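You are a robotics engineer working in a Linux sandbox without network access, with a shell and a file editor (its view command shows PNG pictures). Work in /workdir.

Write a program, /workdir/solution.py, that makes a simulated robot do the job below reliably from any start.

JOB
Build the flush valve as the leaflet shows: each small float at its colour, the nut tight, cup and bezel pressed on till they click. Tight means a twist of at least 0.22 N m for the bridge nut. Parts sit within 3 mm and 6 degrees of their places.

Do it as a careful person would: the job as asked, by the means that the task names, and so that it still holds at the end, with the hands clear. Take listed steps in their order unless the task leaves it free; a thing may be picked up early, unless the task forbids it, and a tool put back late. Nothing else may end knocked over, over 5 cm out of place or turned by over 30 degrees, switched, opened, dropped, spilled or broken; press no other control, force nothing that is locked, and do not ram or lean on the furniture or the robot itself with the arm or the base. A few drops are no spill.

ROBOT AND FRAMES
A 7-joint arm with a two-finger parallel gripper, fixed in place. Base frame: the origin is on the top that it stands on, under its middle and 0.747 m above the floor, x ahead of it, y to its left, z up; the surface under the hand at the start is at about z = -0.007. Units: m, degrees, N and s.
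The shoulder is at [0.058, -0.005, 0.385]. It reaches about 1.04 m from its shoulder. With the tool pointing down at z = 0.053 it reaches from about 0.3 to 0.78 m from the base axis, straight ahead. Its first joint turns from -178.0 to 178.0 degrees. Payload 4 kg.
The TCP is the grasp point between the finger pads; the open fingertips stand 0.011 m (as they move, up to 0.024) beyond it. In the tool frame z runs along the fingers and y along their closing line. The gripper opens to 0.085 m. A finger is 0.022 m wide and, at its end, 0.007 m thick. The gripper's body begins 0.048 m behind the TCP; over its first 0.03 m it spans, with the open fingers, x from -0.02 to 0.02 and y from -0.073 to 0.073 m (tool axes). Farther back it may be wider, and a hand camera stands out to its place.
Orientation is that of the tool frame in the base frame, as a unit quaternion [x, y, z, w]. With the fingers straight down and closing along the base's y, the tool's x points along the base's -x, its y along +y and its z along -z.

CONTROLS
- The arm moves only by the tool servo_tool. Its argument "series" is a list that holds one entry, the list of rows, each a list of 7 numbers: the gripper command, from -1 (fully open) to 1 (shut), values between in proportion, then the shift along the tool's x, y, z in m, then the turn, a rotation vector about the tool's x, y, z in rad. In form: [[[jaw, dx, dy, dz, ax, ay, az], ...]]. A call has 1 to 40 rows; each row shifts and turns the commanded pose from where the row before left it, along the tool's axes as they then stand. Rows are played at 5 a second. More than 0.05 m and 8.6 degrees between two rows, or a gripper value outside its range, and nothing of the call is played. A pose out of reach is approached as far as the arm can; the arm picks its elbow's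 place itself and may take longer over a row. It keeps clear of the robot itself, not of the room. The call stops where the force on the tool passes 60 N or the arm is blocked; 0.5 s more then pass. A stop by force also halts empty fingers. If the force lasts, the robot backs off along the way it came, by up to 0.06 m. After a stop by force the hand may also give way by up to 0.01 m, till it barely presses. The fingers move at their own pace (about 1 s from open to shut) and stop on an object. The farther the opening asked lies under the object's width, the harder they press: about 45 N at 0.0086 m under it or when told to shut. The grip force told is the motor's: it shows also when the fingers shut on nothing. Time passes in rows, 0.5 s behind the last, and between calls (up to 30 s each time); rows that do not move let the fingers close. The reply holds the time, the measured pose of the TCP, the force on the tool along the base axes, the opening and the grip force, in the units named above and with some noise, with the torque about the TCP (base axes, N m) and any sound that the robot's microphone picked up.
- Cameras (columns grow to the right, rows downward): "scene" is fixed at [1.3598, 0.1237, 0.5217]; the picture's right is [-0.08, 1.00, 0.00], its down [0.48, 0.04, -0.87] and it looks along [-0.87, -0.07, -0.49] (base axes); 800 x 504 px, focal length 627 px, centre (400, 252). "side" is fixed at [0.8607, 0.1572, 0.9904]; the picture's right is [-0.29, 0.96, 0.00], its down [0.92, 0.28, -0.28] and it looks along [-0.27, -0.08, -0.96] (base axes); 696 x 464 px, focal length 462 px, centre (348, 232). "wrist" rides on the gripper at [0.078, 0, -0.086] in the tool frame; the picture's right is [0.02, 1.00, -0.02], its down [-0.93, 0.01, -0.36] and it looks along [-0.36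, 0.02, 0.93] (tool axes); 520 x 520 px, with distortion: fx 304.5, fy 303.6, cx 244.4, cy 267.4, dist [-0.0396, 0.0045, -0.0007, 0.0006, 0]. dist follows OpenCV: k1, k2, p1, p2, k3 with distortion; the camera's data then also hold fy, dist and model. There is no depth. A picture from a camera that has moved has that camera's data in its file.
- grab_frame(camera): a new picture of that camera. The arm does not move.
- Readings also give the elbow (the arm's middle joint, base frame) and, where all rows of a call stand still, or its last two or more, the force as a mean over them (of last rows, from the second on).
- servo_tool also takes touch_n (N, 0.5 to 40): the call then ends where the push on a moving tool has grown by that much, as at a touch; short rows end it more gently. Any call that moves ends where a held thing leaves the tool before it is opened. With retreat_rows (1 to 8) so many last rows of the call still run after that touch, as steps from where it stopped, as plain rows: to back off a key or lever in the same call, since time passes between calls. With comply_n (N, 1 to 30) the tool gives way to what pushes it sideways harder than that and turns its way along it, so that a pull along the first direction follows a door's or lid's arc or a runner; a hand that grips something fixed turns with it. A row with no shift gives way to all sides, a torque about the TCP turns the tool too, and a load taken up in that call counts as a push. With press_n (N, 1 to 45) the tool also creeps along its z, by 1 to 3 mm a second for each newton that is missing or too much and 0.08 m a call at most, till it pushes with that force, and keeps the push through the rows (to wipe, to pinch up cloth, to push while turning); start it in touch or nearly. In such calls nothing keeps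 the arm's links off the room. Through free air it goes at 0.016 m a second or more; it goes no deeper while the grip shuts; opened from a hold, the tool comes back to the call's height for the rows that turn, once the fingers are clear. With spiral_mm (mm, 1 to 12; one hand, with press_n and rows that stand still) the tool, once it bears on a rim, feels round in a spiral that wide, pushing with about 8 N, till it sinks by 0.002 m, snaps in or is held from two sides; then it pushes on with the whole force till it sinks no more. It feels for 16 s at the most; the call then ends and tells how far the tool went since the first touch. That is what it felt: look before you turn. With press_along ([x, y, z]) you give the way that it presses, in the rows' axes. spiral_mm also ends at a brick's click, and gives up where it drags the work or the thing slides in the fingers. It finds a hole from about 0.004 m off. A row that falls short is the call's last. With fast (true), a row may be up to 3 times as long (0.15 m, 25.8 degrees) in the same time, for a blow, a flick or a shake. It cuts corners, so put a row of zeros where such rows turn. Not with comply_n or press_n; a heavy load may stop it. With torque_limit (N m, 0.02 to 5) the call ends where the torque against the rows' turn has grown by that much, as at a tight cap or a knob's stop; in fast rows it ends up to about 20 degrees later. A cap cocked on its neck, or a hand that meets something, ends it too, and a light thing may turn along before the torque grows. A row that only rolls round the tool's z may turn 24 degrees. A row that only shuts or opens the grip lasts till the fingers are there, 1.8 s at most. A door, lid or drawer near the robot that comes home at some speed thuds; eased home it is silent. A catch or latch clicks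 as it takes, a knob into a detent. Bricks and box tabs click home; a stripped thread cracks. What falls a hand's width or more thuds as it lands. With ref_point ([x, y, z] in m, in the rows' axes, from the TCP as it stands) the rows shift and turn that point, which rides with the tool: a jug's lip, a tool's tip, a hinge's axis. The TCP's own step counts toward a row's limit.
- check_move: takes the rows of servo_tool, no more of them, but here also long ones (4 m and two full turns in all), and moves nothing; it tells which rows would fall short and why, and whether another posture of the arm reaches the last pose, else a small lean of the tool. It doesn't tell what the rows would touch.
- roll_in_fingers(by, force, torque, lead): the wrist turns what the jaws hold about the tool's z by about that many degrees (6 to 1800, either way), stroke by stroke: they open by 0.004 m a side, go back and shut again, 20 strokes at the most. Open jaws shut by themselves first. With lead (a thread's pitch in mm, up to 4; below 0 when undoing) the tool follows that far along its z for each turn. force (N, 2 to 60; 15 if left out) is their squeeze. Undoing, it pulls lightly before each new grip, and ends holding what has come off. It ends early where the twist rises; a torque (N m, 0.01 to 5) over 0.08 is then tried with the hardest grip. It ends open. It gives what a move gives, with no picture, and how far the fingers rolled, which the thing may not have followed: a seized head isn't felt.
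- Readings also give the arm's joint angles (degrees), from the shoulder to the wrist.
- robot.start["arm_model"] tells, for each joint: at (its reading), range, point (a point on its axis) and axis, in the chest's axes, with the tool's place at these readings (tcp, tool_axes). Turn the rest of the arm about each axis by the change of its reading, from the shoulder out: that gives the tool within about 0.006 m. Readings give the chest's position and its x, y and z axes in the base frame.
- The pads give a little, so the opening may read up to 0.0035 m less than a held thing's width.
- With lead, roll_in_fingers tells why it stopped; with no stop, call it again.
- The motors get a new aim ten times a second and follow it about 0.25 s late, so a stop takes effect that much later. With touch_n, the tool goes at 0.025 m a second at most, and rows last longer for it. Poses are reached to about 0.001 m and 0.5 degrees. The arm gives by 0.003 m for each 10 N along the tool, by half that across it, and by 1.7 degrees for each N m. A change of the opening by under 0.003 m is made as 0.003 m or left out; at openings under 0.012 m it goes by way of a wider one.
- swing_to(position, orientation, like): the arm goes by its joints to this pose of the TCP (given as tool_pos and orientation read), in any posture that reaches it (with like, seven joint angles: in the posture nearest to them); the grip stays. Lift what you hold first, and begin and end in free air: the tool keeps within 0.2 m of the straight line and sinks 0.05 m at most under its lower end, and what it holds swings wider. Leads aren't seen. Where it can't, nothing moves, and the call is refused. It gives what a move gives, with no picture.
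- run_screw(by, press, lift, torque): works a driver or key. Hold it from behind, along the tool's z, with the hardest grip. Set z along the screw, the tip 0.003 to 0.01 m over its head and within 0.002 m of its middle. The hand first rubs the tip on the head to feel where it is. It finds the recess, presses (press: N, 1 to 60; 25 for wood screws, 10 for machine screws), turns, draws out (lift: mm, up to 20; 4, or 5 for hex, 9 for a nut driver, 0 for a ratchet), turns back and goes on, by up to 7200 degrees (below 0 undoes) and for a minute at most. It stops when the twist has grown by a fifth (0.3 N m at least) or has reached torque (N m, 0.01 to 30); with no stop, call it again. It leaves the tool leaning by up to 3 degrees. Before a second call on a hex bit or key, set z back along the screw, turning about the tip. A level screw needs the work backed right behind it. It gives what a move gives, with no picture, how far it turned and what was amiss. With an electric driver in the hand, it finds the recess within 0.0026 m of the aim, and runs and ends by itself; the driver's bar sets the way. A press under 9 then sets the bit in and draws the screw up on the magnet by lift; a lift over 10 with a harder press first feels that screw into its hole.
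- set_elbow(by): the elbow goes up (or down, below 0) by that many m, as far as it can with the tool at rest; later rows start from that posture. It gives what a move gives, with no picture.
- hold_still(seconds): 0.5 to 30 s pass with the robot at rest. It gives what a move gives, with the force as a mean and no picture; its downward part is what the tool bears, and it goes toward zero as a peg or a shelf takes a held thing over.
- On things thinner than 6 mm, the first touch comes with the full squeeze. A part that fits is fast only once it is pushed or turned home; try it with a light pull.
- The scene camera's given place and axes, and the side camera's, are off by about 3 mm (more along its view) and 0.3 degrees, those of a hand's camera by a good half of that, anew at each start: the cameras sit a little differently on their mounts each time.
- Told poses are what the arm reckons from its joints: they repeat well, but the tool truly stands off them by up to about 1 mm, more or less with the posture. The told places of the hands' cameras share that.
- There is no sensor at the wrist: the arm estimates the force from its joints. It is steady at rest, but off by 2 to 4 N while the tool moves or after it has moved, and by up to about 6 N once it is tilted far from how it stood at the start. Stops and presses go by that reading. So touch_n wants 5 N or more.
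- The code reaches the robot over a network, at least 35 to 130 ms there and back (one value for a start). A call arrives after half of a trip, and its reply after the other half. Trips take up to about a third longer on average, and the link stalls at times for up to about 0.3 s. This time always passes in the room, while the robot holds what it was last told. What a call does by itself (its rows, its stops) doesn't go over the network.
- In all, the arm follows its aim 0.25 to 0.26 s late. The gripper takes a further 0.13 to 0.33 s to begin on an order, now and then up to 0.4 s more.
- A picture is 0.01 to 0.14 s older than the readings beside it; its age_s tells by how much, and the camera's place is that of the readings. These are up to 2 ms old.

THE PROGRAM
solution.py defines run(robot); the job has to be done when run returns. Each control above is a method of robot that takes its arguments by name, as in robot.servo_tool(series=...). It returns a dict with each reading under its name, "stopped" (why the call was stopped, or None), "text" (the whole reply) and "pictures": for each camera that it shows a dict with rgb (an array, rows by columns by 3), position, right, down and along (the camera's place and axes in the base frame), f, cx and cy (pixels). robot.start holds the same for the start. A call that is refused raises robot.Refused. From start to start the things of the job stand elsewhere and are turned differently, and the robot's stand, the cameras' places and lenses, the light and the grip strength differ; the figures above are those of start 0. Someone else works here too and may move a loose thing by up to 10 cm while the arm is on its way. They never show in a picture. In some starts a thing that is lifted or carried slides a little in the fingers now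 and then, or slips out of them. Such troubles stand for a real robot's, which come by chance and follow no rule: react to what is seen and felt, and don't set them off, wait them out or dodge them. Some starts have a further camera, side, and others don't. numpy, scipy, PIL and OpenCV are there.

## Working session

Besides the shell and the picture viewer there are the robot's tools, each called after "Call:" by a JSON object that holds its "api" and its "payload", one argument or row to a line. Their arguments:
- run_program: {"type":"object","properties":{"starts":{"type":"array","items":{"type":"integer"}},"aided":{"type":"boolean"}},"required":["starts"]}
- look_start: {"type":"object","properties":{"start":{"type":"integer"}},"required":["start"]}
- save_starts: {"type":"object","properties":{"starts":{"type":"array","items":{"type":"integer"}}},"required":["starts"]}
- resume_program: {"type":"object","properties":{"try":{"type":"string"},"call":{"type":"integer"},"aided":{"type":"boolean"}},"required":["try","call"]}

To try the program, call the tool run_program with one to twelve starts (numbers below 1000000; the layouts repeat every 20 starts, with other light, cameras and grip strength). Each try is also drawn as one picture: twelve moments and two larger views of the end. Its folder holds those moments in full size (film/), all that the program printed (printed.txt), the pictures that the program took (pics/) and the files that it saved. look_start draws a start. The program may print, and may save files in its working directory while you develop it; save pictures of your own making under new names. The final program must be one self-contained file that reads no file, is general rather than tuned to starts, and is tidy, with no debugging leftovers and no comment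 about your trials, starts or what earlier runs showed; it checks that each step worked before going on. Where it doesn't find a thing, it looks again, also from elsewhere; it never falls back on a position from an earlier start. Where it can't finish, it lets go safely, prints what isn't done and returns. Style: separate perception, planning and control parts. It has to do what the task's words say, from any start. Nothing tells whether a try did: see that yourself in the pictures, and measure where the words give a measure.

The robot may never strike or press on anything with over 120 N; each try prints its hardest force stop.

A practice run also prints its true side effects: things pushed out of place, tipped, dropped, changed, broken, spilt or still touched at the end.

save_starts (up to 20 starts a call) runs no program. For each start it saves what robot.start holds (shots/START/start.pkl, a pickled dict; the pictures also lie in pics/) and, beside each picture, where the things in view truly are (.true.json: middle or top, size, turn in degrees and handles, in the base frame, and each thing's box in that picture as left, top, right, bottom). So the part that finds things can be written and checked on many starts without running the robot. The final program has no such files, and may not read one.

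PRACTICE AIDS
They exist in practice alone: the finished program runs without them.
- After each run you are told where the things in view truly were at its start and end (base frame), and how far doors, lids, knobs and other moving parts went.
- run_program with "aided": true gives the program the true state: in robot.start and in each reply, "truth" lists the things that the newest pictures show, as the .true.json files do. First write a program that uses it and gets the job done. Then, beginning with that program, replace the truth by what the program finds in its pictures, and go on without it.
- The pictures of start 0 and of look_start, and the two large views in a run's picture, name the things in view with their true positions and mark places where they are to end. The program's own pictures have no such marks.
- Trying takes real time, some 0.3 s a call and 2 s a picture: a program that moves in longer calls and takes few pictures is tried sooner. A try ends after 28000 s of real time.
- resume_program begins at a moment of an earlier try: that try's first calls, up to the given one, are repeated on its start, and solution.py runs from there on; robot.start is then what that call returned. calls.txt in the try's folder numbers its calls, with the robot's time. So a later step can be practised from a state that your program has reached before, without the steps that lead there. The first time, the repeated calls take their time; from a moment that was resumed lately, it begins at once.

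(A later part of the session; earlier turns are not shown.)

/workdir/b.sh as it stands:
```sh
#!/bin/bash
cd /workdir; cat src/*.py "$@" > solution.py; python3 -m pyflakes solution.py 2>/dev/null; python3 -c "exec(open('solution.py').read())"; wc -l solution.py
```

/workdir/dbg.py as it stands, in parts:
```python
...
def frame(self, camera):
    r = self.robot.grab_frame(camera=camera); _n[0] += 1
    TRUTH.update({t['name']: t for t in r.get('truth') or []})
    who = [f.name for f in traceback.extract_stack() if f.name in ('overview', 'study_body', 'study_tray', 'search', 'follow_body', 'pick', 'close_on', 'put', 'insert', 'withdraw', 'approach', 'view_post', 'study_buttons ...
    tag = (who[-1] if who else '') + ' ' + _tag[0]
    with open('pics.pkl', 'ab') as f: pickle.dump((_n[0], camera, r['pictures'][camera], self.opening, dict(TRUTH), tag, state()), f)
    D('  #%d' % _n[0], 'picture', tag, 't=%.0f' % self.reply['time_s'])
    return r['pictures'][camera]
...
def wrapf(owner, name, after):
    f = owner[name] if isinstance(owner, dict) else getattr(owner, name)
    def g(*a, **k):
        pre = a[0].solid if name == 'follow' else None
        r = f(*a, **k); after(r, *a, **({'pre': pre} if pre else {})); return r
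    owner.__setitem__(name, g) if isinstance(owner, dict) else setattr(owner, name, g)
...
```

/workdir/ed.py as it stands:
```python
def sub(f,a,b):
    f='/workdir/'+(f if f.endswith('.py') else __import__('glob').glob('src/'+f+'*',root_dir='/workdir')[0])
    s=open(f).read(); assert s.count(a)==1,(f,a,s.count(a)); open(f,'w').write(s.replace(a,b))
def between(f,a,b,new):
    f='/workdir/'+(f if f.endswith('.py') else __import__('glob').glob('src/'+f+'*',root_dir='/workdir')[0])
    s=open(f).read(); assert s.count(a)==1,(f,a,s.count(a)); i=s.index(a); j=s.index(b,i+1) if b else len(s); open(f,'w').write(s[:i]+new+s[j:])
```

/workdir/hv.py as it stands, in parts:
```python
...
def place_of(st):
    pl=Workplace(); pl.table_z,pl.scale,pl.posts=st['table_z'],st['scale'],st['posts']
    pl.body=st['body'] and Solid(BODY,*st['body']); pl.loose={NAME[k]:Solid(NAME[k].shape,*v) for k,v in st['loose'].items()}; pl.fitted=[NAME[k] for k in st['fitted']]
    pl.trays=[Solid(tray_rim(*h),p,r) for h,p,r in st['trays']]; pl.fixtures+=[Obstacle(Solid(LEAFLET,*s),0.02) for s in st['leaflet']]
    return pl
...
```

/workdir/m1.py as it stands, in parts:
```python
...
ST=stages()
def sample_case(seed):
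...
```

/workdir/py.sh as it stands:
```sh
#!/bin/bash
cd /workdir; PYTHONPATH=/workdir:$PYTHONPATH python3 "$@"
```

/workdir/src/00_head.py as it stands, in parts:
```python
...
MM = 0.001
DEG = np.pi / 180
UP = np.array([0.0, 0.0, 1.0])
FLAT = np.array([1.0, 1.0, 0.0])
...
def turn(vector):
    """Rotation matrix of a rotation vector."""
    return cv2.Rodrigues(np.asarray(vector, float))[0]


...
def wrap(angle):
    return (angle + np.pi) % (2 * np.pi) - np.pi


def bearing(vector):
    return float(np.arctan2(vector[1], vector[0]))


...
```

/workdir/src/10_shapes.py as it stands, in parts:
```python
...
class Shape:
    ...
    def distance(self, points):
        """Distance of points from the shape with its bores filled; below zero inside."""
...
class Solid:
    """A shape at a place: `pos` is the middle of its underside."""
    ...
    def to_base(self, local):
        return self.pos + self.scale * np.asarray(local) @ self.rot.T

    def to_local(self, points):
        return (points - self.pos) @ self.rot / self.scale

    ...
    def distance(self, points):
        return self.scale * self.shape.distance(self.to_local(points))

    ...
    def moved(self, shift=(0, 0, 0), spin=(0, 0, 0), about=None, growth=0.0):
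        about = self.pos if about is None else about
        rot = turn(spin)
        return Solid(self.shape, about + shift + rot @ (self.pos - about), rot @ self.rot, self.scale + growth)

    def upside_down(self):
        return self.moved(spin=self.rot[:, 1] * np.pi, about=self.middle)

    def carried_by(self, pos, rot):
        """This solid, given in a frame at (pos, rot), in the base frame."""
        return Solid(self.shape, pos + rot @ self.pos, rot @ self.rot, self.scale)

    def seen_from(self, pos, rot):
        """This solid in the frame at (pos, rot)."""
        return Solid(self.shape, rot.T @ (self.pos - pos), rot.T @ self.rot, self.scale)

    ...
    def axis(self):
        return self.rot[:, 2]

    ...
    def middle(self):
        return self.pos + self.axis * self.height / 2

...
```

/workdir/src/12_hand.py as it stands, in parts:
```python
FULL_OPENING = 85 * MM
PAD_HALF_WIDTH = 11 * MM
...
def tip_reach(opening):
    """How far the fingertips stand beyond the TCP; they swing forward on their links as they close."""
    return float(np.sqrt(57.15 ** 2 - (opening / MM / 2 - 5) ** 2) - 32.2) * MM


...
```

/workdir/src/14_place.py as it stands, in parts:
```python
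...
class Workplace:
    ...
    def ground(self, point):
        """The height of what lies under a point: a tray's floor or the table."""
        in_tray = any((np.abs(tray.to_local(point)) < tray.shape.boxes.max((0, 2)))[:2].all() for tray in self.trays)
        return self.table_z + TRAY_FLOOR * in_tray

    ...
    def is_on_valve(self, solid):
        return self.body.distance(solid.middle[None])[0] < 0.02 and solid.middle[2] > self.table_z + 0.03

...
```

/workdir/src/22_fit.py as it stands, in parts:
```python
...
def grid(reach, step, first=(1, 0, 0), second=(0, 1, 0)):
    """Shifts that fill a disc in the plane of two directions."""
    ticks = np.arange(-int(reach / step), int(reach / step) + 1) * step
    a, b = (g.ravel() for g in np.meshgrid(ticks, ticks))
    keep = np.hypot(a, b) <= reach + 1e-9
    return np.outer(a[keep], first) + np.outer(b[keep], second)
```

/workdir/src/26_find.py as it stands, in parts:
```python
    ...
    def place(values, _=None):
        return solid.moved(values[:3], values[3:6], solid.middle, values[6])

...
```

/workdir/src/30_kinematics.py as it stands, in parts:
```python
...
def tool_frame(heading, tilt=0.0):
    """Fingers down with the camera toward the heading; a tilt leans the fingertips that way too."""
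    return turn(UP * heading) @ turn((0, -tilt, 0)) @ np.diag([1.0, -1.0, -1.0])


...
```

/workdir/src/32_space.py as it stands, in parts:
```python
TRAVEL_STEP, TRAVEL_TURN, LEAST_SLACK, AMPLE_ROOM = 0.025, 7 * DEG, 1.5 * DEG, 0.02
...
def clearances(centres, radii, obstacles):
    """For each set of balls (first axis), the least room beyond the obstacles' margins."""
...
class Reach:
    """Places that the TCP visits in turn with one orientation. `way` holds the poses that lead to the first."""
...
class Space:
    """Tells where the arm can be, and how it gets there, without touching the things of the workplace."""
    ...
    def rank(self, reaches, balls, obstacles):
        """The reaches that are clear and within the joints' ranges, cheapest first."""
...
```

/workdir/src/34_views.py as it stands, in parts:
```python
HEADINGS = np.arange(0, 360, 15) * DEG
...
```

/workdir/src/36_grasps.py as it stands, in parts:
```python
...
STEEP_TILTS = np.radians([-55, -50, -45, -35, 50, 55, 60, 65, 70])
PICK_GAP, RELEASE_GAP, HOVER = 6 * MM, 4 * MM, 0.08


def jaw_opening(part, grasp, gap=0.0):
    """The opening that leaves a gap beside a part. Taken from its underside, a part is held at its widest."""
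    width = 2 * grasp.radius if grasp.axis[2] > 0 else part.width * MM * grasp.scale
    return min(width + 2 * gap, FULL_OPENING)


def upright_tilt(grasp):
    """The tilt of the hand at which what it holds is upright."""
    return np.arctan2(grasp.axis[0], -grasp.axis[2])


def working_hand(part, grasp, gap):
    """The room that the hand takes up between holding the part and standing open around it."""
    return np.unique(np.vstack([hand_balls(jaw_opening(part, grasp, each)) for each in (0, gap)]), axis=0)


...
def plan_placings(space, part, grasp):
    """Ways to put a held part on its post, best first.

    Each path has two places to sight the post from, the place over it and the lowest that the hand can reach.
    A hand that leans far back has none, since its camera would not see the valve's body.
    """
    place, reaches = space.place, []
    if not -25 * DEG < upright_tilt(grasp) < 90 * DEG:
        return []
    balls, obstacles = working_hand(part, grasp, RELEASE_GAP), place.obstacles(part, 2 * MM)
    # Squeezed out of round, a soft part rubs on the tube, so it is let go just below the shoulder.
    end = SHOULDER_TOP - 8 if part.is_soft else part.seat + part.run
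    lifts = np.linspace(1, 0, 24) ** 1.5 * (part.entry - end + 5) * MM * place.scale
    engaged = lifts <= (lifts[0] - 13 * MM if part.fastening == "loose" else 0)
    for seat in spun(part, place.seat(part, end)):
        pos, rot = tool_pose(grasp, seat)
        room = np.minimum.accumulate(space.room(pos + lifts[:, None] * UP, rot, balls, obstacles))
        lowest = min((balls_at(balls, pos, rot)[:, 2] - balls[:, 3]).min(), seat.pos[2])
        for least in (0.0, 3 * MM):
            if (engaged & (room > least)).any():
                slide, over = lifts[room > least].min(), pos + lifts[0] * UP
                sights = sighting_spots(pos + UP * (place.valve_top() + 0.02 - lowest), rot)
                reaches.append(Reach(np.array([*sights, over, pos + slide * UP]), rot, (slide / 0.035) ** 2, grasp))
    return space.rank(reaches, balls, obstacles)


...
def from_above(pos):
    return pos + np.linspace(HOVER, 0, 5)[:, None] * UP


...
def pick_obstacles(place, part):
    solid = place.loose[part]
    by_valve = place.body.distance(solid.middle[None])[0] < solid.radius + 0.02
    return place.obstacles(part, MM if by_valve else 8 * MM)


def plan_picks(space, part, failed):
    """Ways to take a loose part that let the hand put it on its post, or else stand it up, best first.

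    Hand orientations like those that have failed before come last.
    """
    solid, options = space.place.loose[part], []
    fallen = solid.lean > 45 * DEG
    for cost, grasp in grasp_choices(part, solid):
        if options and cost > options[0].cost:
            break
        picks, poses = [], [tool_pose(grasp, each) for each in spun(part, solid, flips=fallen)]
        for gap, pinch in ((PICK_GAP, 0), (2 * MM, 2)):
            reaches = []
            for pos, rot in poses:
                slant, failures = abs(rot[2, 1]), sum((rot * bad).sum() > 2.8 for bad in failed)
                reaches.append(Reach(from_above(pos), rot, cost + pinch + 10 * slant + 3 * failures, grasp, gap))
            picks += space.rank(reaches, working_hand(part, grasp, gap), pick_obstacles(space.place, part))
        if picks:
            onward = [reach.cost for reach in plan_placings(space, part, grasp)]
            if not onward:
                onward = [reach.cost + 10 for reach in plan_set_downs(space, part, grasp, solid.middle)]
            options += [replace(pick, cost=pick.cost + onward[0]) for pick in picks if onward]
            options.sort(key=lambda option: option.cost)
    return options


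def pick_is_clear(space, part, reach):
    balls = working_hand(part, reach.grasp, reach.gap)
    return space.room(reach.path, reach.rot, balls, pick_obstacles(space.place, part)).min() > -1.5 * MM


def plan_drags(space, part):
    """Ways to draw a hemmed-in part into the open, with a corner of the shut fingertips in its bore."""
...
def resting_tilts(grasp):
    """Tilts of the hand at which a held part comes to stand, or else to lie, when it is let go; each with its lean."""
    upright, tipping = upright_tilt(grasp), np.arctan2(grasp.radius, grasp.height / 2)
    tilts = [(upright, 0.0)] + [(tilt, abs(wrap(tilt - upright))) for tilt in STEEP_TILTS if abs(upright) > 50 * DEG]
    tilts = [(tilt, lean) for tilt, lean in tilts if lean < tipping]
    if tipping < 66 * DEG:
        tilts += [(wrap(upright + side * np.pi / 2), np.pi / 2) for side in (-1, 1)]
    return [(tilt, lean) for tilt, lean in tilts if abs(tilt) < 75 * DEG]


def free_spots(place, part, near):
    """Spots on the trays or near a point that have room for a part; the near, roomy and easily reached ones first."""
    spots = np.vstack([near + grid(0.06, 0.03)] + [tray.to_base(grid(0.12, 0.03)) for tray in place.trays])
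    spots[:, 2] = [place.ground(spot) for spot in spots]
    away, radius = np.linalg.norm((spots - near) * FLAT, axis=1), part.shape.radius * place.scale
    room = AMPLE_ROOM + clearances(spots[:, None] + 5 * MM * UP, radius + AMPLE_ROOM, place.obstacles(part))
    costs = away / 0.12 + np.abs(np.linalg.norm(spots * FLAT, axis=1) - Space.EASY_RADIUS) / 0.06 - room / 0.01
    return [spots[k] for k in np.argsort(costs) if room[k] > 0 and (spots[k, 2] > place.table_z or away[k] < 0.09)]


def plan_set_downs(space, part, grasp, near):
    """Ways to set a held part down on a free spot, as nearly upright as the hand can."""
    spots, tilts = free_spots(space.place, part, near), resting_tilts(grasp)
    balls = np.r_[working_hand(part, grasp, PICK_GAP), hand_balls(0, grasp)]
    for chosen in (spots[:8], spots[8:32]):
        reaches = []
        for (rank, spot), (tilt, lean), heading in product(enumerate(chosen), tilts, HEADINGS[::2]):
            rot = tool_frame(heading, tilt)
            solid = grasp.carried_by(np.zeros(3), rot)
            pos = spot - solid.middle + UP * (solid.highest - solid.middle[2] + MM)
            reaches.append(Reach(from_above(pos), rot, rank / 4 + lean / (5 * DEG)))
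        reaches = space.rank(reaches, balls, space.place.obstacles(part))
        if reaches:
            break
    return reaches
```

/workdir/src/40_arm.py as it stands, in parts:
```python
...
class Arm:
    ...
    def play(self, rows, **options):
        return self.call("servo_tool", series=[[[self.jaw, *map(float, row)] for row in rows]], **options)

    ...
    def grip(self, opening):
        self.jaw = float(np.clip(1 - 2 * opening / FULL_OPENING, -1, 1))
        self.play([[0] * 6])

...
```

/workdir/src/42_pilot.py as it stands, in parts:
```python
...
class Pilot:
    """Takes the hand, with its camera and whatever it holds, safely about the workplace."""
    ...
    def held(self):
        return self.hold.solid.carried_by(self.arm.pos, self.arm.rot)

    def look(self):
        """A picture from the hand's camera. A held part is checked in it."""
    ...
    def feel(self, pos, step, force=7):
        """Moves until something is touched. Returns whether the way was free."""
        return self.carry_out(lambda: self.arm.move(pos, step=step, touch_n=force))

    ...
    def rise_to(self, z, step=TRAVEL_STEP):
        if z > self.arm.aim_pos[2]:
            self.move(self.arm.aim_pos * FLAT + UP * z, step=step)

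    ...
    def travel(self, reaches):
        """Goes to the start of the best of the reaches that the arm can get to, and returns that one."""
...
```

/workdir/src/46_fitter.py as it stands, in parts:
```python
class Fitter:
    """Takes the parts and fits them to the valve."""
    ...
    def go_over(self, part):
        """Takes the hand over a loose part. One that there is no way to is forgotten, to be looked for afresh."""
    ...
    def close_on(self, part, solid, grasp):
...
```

```bash
cd /workdir && cp -r src src_bak_045 && grep -n "def grid" -A6 src/*.py && cat dv.py | head -30 && python3 - <<'EOF'
from ed import *
sub('36','''def jaw_opening(part, grasp, gap=0.0):
    """The opening that leaves a gap beside a part. Taken from its underside, a part is held at its widest."""
    width = 2 * grasp.radius if grasp.axis[2] > 0 else part.width * MM * grasp.scale
    return min(width + 2 * gap, FULL_OPENING)
''','''def held_by_ends(grasp):
    return abs(grasp.axis[1]) > 0.7


def jaw_opening(part, grasp, gap=0.0):
    """The opening that leaves a gap beside a part. Taken from its underside, a part is held at its widest."""
    width = 2 * grasp.radius if grasp.axis[2] > 0 else part.width * MM * grasp.scale
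    return min((grasp.height if held_by_ends(grasp) else width) + 2 * gap, FULL_OPENING)
''')
sub('36','''    if not -25 * DEG < upright_tilt(grasp) < 90 * DEG:
''','''    if held_by_ends(grasp) or not -25 * DEG < upright_tilt(grasp) < 75 * DEG:
''')
sub('36','''def pick_is_clear(''','''def pads_bear(part, grasp):
    """Whether the pads just touch the part at the opening that is meant for this grasp."""
    opening = jaw_opening(part, grasp)
    face = grid(PAD_HALF_WIDTH, MM, (1, 0, 0), UP) + (0, opening / 2, tip_reach(opening) - PAD_HALF_WIDTH)
    return abs(grasp.distance(face).min()) < 0.5 * MM


def plan_rescues(space, part, failed):
    """Ways to get any hold at all on a part that has fallen where it can't be taken properly, best first."""
    solid, reaches = space.place.loose[part], {}
    if not part.is_round:
        headings, along = solid.yaw + np.array([0, np.pi]), solid.rot[:, 0] * 0.05
    else:
        lies = abs(solid.axis[2]) < 0.7
        headings, along = bearing(solid.axis) + HEADINGS[::6] if lies else HEADINGS, solid.top - solid.middle - 3 * MM * solid.axis
    spots = [(abs(share), solid.middle + share * along) for share in (0, -0.5, 0.5, -1, 1)]
    for heading, tilt in product(headings, np.arange(-52, 70, 15) * DEG):
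        rot = tool_frame(heading, tilt)
        width = jaw_opening(part, solid.seen_from(solid.pos, rot))
        bite = rot @ (-np.copysign(7 * MM, tilt), 0, tip_reach(width) - 4 * MM)
        ends = held_by_ends(solid.seen_from(solid.pos, rot))
        for cost, spot in [(2 * s, solid.middle + UP * s * solid.radius) for s in (-0.3, 0, 0.5)] if ends else spots:
            grasp = solid.seen_from(spot - bite, rot)
            if pads_bear(part, grasp):
                cost += 3 * sum((rot * bad).sum() > 2.8 for bad in failed)
                reaches.setdefault(width, []).append(Reach(from_above(spot - bite), rot, cost, grasp, 2 * MM))
    obstacles = pick_obstacles(space.place, part)
    ranked = [space.rank(each, working_hand(part, each[0].grasp, 2 * MM), obstacles) for each in reaches.values()]
    return sorted(sum(ranked, []), key=lambda reach: reach.cost)


def pick_is_clear(''')
sub('36','''    upright, tipping = upright_tilt(grasp), np.arctan2(grasp.radius, grasp.height / 2)
''','''    if held_by_ends(grasp):
        return [(0.0, np.pi / 2)]
    upright, tipping = upright_tilt(grasp), np.arctan2(grasp.radius, grasp.height / 2)
''')
sub('36','''    return [(tilt, lean) for tilt, lean in tilts if abs(tilt) < 75 * DEG]''','''    tilts += [(wrap(upright + np.pi), np.pi)]
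    return [(tilt, lean) for tilt, lean in tilts if abs(tilt) < 75 * DEG]''')
EOF
./b.sh; cat > m3.py <<'EOF'
from m1 import *
def chain(sp,part,near,verbose=False):
    out=[]
    for step in range(5):
        s=sp.place.loose[part]; P=plan_picks(sp,part,[]); kind='pick'
        if not P: P=plan_rescues(sp,part,[]); kind='rescue'
        if not P: return out+['STUCK']
        g=P[0].grasp; out.append('%s(%s)'%(kind,'ends' if held_by_ends(g) else '%.0f'%(upright_tilt(g)/DEG)))
        del sp.place.loose[part]
        if plan_placings(sp,part,g): return out+['OK']
        if not sp.place.is_on_valve(s): near=s.middle
        S=plan_set_downs(sp,part,g,near)
        if not S: return out+['NOSETDOWN']
        s=g.carried_by(S[0].path[-1],S[0].rot); s=s.moved(-UP*MM)
        if abs(s.lean-np.pi/2)>0.05 and s.lean<2: s=Solid(s.shape,s.middle*FLAT+UP*sp.place.ground(s.middle),turn(UP*s.yaw),s.scale)
        if s.lean>3 and part.fits_either_way_up: s=s.upside_down()
        sp.place.loose[part]=s; out.append('down(%.0f)'%(s.lean/DEG))
    return out+['LOOP']
if __name__=='__main__':
  L=[l for l in open('m1.txt') if 'NONE' in l or len(sys.argv)>2]
  for l in L[int(sys.argv[1])::2]:
    seed=int(l.split()[0]); key,sp,part,xy,on=sample_case(seed); s=sp.place.loose[part]; t=time.process_time()
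    near=place_of(ST[key][0]).loose[part].middle
    print(seed,part.name,'lean %.0f'%(s.lean/DEG),(xy/MM).round(),'plate' if on else 'table','leaflet %.0f'%(sp.place.fixtures[1].solid.distance(s.middle[None])[0]/MM),*chain(sp,part,near),'%.0fs'%(time.process_time()-t),flush=True)
EOF
(./py.sh m3.py 0 > /tmp/a0 & ./py.sh m3.py 1 > /tmp/a1; wait); cat /tmp/a0 /tmp/a1 | sort -k2,4
```

```text
src/22_fit.py:90:def grid(reach, step, first=(1, 0, 0), second=(0, 1, 0)):
src/22_fit.py-91-    """Shifts that fill a disc in the plane of two directions."""
src/22_fit.py-92-    ticks = np.arange(-int(reach / step), int(reach / step) + 1) * step
src/22_fit.py-93-    a, b = (g.ravel() for g in np.meshgrid(ticks, ticks))
src/22_fit.py-94-    keep = np.hypot(a, b) <= reach + 1e-9
src/22_fit.py-95-    return np.outer(a[keep], first) + np.outer(b[keep], second)
import glob,pickle,mont
from tl import *
for _f in sorted(glob.glob('/workdir/src/*.py')): exec(compile(open(_f).read(),_f,'exec'))
def overlay(P,solids,c=None,r=60,out=400,others=(),gamma=1.0):
    if c is None: c=P.project(solids[0].middle)
    c=np.array(c,float); k=out/(2*r)
    M=np.array([[k,0,out/2-c[0]*k],[0,k,out/2-c[1]*k]])
    im=cv2.warpAffine(P.rgb,M,(out,out),flags=cv2.INTER_CUBIC)
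    if gamma!=1: im=(255*(im/255)**gamma).astype(np.uint8)
    for s in solids:
        _,_,px,n,w=visible_edges(s,P,others)
        for u,ww in zip(px,w):
            cv2.circle(im,tuple(np.round((M@np.r_[u,1])*16).astype(int)),14,(255,0,255) if ww>0.3 else (0,255,255),-1,cv2.LINE_AA,4)
    return im
2191 solution.py
114 button bezel lean 180 [-75. -93.] table leaflet 190 rescue(173) down(180) pick(-115) down(0) pick(30) OK 7s
289 button bezel lean 180 [-93.  92.] table leaflet 18 STUCK 2s
41 button bezel lean 180 [21. 90.] table leaflet 70 rescue(-157) down(180) pick(-110) down(0) pick(30) OK 8s
96 button bezel lean 180 [-90.  88.] table leaflet 82 rescue(173) down(180) pick(-110) down(0) pick(30) OK 7s
101 button cup lean 180 [104. -52.] table leaflet 316 rescue(173) down(180) pick(-110) down(0) pick(30) OK 4s
130 button cup lean 90 [-108.    1.] table leaflet 98 rescue(ends) down(90) pick(70) OK 3s
138 button cup lean 90 [13. 83.] table leaflet 76 rescue(113) down(0) pick(30) OK 2s
144 button cup lean 180 [-74. -83.] table leaflet 144 rescue(173) down(180) pick(-110) down(0) pick(30) OK 4s
160 button cup lean 90 [-32.  27.] plate leaflet 153 STUCK 1s
20 button cup lean 90 [-88.  92.] table leaflet 92 rescue(ends) down(90) rescue(ends) down(90) rescue(ends) down(90) rescue(ends) down(90) rescue(ends) down(90) LOOP 3s
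247 button cup lean 180 [-109.  -23.] table leaflet 99 rescue(-157) down(180) pick(145) down(90) pick(70) OK 6s
261 button cup lean 90 [56. 51.] plate leaflet 110 rescue(83) down(0) pick(30) OK 2s
276 button cup lean 180 [-12.  86.] table leaflet 60 rescue(-172) down(180) pick(-125) down(90) pick(55) OK 5s
39 button cup lean 90 [17. 55.] plate leaflet 155 rescue(ends) down(90) pick(70) OK 2s
70 button cup lean 90 [-39.  88.] table leaflet 49 rescue(ends) down(90) pick(55) OK 2s
77 button cup lean 180 [-28.  55.] plate leaflet 129 rescue(158) down(90) pick(60) OK 5s
120 centre button lean 90 [ 10. -24.] plate leaflet 217 STUCK 1s
137 centre button lean 90 [ 15. -29.] plate leaflet 188 STUCK 1s
169 centre button lean 0 [-9. 40.] plate leaflet 190 rescue(68) OK 3s
187 centre button lean 0 [  1. -37.] plate leaflet 284 STUCK 3s
267 centre button lean 90 [ 70. -91.] table leaflet 371 rescue(-82) down(90) pick(70) OK 3s
37 centre button lean 90 [-95.  39.] table leaflet 75 rescue(-67) down(0) pick(30) OK 2s
80 centre button lean 90 [-102.   18.] table leaflet 122 rescue(113) down(90) rescue(113) down(90) rescue(113) down(90) rescue(113) down(90) rescue(113) down(90) LOOP 6s
84 centre button lean 90 [-60.  45.] plate leaflet 74 STUCK 1s
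125 full flush float lean 90 [63. 71.] table leaflet 84 rescue(ends) down(90) pick(70) OK 3s
155 full flush float lean 0 [-30.  27.] plate leaflet 116 STUCK 4s
157 full flush float lean 0 [-23. -58.] table leaflet 226 rescue(-7) OK 4s
162 full flush float lean 0 [32. 60.] table leaflet 238 rescue(-7) OK 4s
185 full flush float lean 0 [-31. -22.] plate leaflet 179 STUCK 3s
206 full flush float lean 90 [109. -34.] table leaflet 360 rescue(ends) down(90) pick(65) OK 2s
23 full flush float lean 90 [-82. -73.] table leaflet 216 rescue(ends) down(90) pick(70) OK 2s
236 full flush float lean 90 [92. 45.] table leaflet 292 rescue(ends) down(90) pick(60) OK 2s
72 full flush float lean 90 [-59. -73.] table leaflet 96 rescue(ends) down(90) pick(70) OK 3s
87 full flush float lean 90 [-72.  -4.] plate leaflet 110 rescue(-22) OK 1s
95 full flush float lean 90 [-60. -23.] plate leaflet 221 STUCK 1s
113 half flush float lean 0 [-78.  21.] table leaflet 121 rescue(8) OK 3s
128 half flush float lean 90 [-92.  16.] table leaflet 114 STUCK 1s
146 half flush float lean 90 [-92. -81.] table leaflet 195 rescue(ends) down(90) pick(70) OK 3s
16 half flush float lean 90 [-89. -29.] table leaflet 211 rescue(ends) down(90) pick(70) OK 3s
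220 half flush float lean 90 [87. 79.] table leaflet 133 rescue(83) down(90) pick(70) OK 3s
231 half flush float lean 90 [ 29. -69.] table leaflet 189 rescue(ends) down(90) pick(60) OK 2s
254 half flush float lean 0 [ 55. -61.] table leaflet 269 rescue(-7) OK 3s
32 half flush float lean 0 [-27. -34.] plate leaflet 218 rescue(68) OK 4s
153 long float stop lean 90 [-86.  68.] table leaflet 132 rescue(-97) down(90) pick(70) OK 4s
225 long float stop lean 90 [110. -51.] table leaflet 341 rescue(-82) down(90) rescue(-67) down(0) pick(10) OK 4s
256 long float stop lean 90 [109.  -6.] table leaflet 118 rescue(83) down(90) pick(65) OK 6s
74 long float stop lean 90 [-109.   47.] table leaflet 152 rescue(-82) down(90) pick(70) OK 3s
232 ring button lean 90 [ 11. -44.] plate leaflet 179 STUCK 1s
244 ring button lean 0 [-35.  29.] plate leaflet 107 STUCK 4s
298 ring button lean 90 [-10.  82.] table leaflet 109 rescue(83) down(0) pick(30) OK 3s
76 ring button lean 90 [40. 42.] plate leaflet 257 rescue(ends) down(90) pick(65) OK 3s
145 short float stop lean 90 [ 81. -55.] table leaflet 354 rescue(ends) down(90) pick(65) OK 4s
174 short float stop lean 90 [ 93. -17.] table leaflet 302 STUCK 1s
177 short float stop lean 0 [ 71. -63.] table leaflet 256 STUCK 3s
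191 short float stop lean 90 [-88. -19.] table leaflet 126 STUCK 1s
210 short float stop lean 90 [-107.   13.] table leaflet 94 rescue(83) down(0) pick(10) OK 6s
274 short float stop lean 90 [-8. 69.] table leaflet 201 STUCK 1s
282 short float stop lean 90 [49. 40.] plate leaflet 163 rescue(ends) down(90) pick(70) OK 3s
66 short float stop lean 90 [-94.  24.] table leaflet 52 STUCK 1s
31 valve bridge lean 0 [-47. -38.] plate leaflet 249 rescue(-37) NOSETDOWN 1s
166 valve piston lean 90 [ 45. -51.] plate leaflet 194 rescue(ends) down(90) pick(60) OK 3s
223 valve piston lean 180 [ 39. -36.] plate leaflet 262 rescue(143) down(90) rescue(ends) down(90) pick(65) OK 5s
263 valve piston lean 90 [-93.  17.] table leaflet 132 rescue(ends) down(90) pick(70) OK 2s
281 valve piston lean 90 [-31.  35.] plate leaflet 212 rescue(ends) down(90) pick(70) OK 2s
287 valve piston lean 180 [-109.   40.] table leaflet 38 rescue(-172) down(180) pick(130) down(0) pick(38) OK 6s
64 valve piston lean 180 [ 79. -79.] table leaflet 370 rescue(-172) down(180) pick(135) down(90) rescue(ends) down(90) pick(70) OK 7s
158 valve seal lean 180 [54. 92.] table leaflet 72 rescue(-172) down(180) pick(130) down(0) pick(38) OK 6s
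165 valve seal lean 0 [-85.  92.] table leaflet 22 STUCK 1s
212 valve seal lean 180 [-58.  47.] plate leaflet 122 pick(145) down(180) pick(145) down(180) pick(145) down(180) pick(145) down(180) pick(145) down(180) LOOP 5s
296 valve seal lean 180 [-73.  43.] plate leaflet 83 rescue(-157) down(180) pick(-120) down(0) pick(38) OK 6s
42 valve seal lean 180 [-89.  90.] table leaflet 36 STUCK 2s
5 valve seal lean 180 [-20. -86.] table leaflet 161 pick(145) down(180) pick(135) down(0) pick(38) OK 5s
```

View /workdir/start0/pics/000_scene.png

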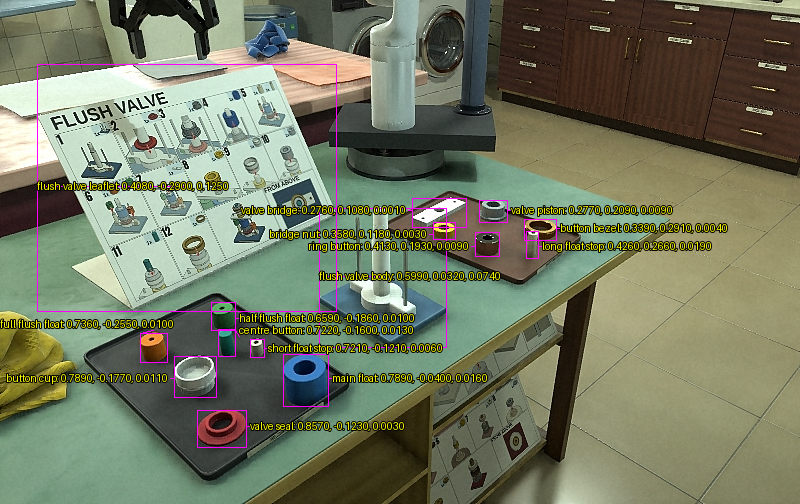

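View /workdir/start0/pics/000_side.png

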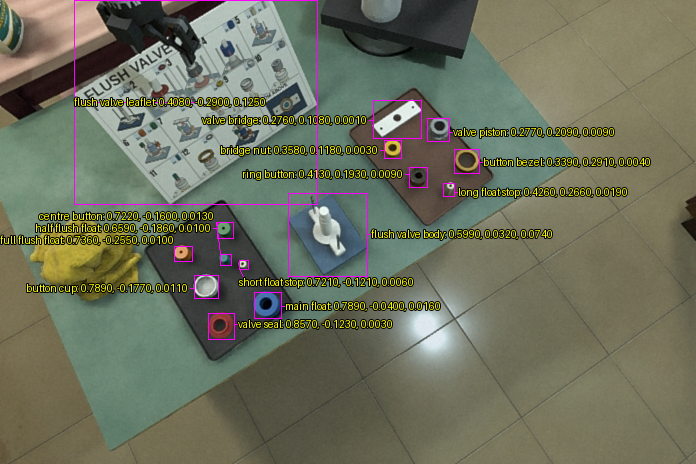

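```bash
cd /workdir && python3 - <<'EOF'
from ed import *
between('36','def plan_rescues(','def pick_is_clear(','''def rescue_poses(part, solid):
    """Tool poses that bring a corner of the pads onto the part, each with a cost for being off its middle."""
    upright = part.is_round and abs(solid.axis[2]) > 0.7
    along = solid.axis * (solid.height / 2 - 3 * MM) if part.is_round else solid.rot[:, 0] * 0.05
    for heading, tilt in product(HEADINGS if upright else bearing(along) + HEADINGS[::6], RESCUE_TILTS):
        rot = tool_frame(heading, tilt)
        grasp = solid.seen_from(solid.middle, rot)
        corner = rot @ (-np.copysign(7 * MM, tilt), 0, tip_reach(jaw_opening(part, grasp)) - 4 * MM)
        shifts = np.outer(np.linspace(-1, 1, 5), along)
        if held_by_ends(grasp):
            shifts = solid.radius * grid(0.7, 0.35, rot[:, 0], rot[:, 2])
        for shift in shifts:
            yield np.linalg.norm(shift) / 0.01, solid.middle + shift - corner, rot


def plan_rescues(space, part, failed):
    """Ways to get any hold at all on a part that has fallen where it can't be taken properly, best first."""
    solid, by_opening = space.place.loose[part], {}
    for cost, pos, rot in rescue_poses(part, solid):
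        reach = Reach(from_above(pos), rot, cost + 3 * count_alike(rot, failed), solid.seen_from(pos, rot), TIGHT_GAP)
        if pads_bear(part, reach.grasp):
            by_opening.setdefault(jaw_opening(part, reach.grasp), []).append(reach)
    obstacles, options = pick_obstacles(space.place, part), []
    for reaches in by_opening.values():
        options += space.rank(reaches, working_hand(part, reaches[0].grasp, TIGHT_GAP), obstacles)
    return sorted(options, key=lambda option: option.cost)


''')
sub('36','''PICK_GAP, RELEASE_GAP, HOVER = 6 * MM, 4 * MM, 0.08''','''RESCUE_TILTS = np.radians([-52, -37, -22, -7, 8, 23, 38, 53, 68])
PICK_GAP, RELEASE_GAP, TIGHT_GAP, HOVER = 6 * MM, 4 * MM, 2 * MM, 0.08''')
sub('36','''(2 * MM, 2)):''','''(TIGHT_GAP, 2)):''')
sub('36','''                slant, failures = abs(rot[2, 1]), sum((rot * bad).sum() > 2.8 for bad in failed)
''','''                slant, failures = abs(rot[2, 1]), count_alike(rot, failed)
''')
sub('36','''def plan_picks(''','''def count_alike(rot, others):
    return sum((rot * other).sum() > 2.8 for other in others)


def plan_picks(''')
between('36','def free_spots(','def plan_set_downs(','''def free_spots(place, part, near):
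    """Spots on the trays, or between them and a point, that have room for a part.

    The near, roomy and easily reached ones come first, and those beside anything tall last.
    """
    spots = [near]
    for tray in place.trays:
        spots += [spot for spot in tray.to_base(grid(0.15, 0.025)) if place.ground(spot) > place.table_z]
        spots += list(np.linspace(near, tray.pos, 7)[1:-1])
    spots = np.array([spot * FLAT + UP * place.ground(spot) for spot in spots])
    radius = part.width * MM * place.scale / 2
    room = AMPLE_ROOM + clearances(spots[:, None] + 5 * MM * UP, radius + AMPLE_ROOM, place.obstacles(part))
    tall = [place.body] + [fixture.solid for fixture in place.fixtures]
    shelter = np.maximum(0.13 - np.min([solid.distance(spots) for solid in tall], 0), 0)
    stretch = np.abs(np.linalg.norm(spots * FLAT, axis=1) - Space.EASY_RADIUS)
    costs = np.linalg.norm((spots - near) * FLAT, axis=1) / 0.12 + stretch / 0.06 + shelter / 0.012 - room / 0.01
    return [spots[k] for k in np.argsort(costs) if room[k] > 0]


''')
EOF
./b.sh; (./py.sh m3.py 0 > /tmp/a0 & ./py.sh m3.py 1 > /tmp/a1; wait); cat /tmp/a0 /tmp/a1 | sort -k2,4 > m3.txt; grep -c OK m3.txt; grep -v OK m3.txt; grep OK m3.txt | awk '{n=gsub(/down/,"down"); c[n]++} END{for(k in c) print k, c[k]}'
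```

```text
2209 solution.py
57
289 button bezel lean 180 [-93.  92.] table leaflet 18 STUCK 2s
160 button cup lean 90 [-32.  27.] plate leaflet 153 STUCK 2s
120 centre button lean 90 [ 10. -24.] plate leaflet 217 STUCK 2s
137 centre button lean 90 [ 15. -29.] plate leaflet 188 STUCK 2s
187 centre button lean 0 [  1. -37.] plate leaflet 284 STUCK 3s
84 centre button lean 90 [-60.  45.] plate leaflet 74 STUCK 2s
155 full flush float lean 0 [-30.  27.] plate leaflet 116 STUCK 4s
185 full flush float lean 0 [-31. -22.] plate leaflet 179 STUCK 3s
244 ring button lean 0 [-35.  29.] plate leaflet 107 STUCK 3s
177 short float stop lean 0 [ 71. -63.] table leaflet 256 STUCK 3s
191 short float stop lean 90 [-88. -19.] table leaflet 126 STUCK 1s
274 short float stop lean 90 [-8. 69.] table leaflet 201 STUCK 2s
66 short float stop lean 90 [-94.  24.] table leaflet 52 STUCK 1s
165 valve seal lean 0 [-85.  92.] table leaflet 22 STUCK 2s
42 valve seal lean 180 [-89.  90.] table leaflet 36 STUCK 2s
0 7
1 37
2 13
```

```bash
cd /workdir && cat > xdrop2.py <<'EOF'

_dropped = set(); _rng = [None]; _mode = [None]; _moves = [0]
def _drop(pilot):
    arm, part = pilot.arm, pilot.hold.part; _dropped.add(part); jaw = arm.jaw; mode, _mode[0] = _mode[0], None
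    at = pilot.place.body.to_local(pilot.held().pos)
    arm.grip(min(arm.opening + 0.012, FULL_OPENING)); arm.jaw = jaw; arm.play([[0] * 6] * 3)
    try: pilot.look()
    finally:
        arm.frame('scene'); t = TRUTH[part.name]
        print('DROP', part.name, mode, 'from', (at / MM).round(), 'to', (pilot.place.body.to_local(np.array(t['centre'])) / MM).round(), 'tilt', t['tilt'], _n[0])
_put = Fitter.put
def put(self, part):
    _rng[0] = _rng[0] or np.random.default_rng(int(self.place.scale * 1e7) % 1000000)
    _mode[0] = _rng[0].choice(MODES) if part not in _dropped and _rng[0].random() < SHARE else None
    _dropped.add(part); _moves[0] = 0
    try: return _put(self, part)
    finally: _mode[0] = None
Fitter.put = put
_follow = Pilot.follow
def follow(self, way):
    if _mode[0] == 'travel' and self.hold:
        k = _rng[0].integers(1, len(way[0])); _follow(self, (way[0][:k], way[1][:k])); _drop(self); way = way[0][k:], way[1][k:]
    _follow(self, way)
Pilot.follow = follow
_move = Pilot.move
def move(self, *a, **k):
    _move(self, *a, **k); _moves[0] += 1
    if self.hold and _mode[0] == 'move%d' % _moves[0]: _drop(self)
Pilot.move = move
wrapf(G, 'plan_rescues', lambda r, *a: print('RESCUE', len(r), _n[0]))
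EOF
cat > /tmp/cfg.py <<'EOF'
MODES = ['travel', 'travel', 'move1', 'move2', 'move3']; SHARE = 1.0
EOF
python3 - <<'EOF'
from ed import *
between('46','    def go_over(','    def close_on(','''    def go_over(self, part):
        """Takes the hand over a loose part. One that there is no way to is forgotten, to be looked for afresh."""
        with suppress(NoWay):
            return self.pilot.travel(plan_picks(self.space, part, self.failed_grasps))
        with suppress(NoWay):
            self.drag_clear(part)
            return self.pilot.travel(plan_picks(self.space, part, self.failed_grasps))
        try:
            return self.pilot.travel(plan_rescues(self.space, part, self.failed_grasps))
        except NoWay:
            self.place.last_seen[part] = self.place.loose.pop(part).middle
            raise

    def drag_clear(self, part):
        pilot, solid = self.pilot, self.place.loose[part]
        above, hooked, end = pilot.travel(plan_drags(self.space, part)).path
        self.arm.grip(0)
        if pilot.feel(hooked, 5 * MM) and pilot.feel(end, 2 * MM):
            self.place.loose[part] = solid.moved(end - hooked)
        pilot.rise_to(above[2])

''')
EOF
./b.sh dbg.py /tmp/cfg.py xdrop2.py
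```

```text
2301 solution.py
```

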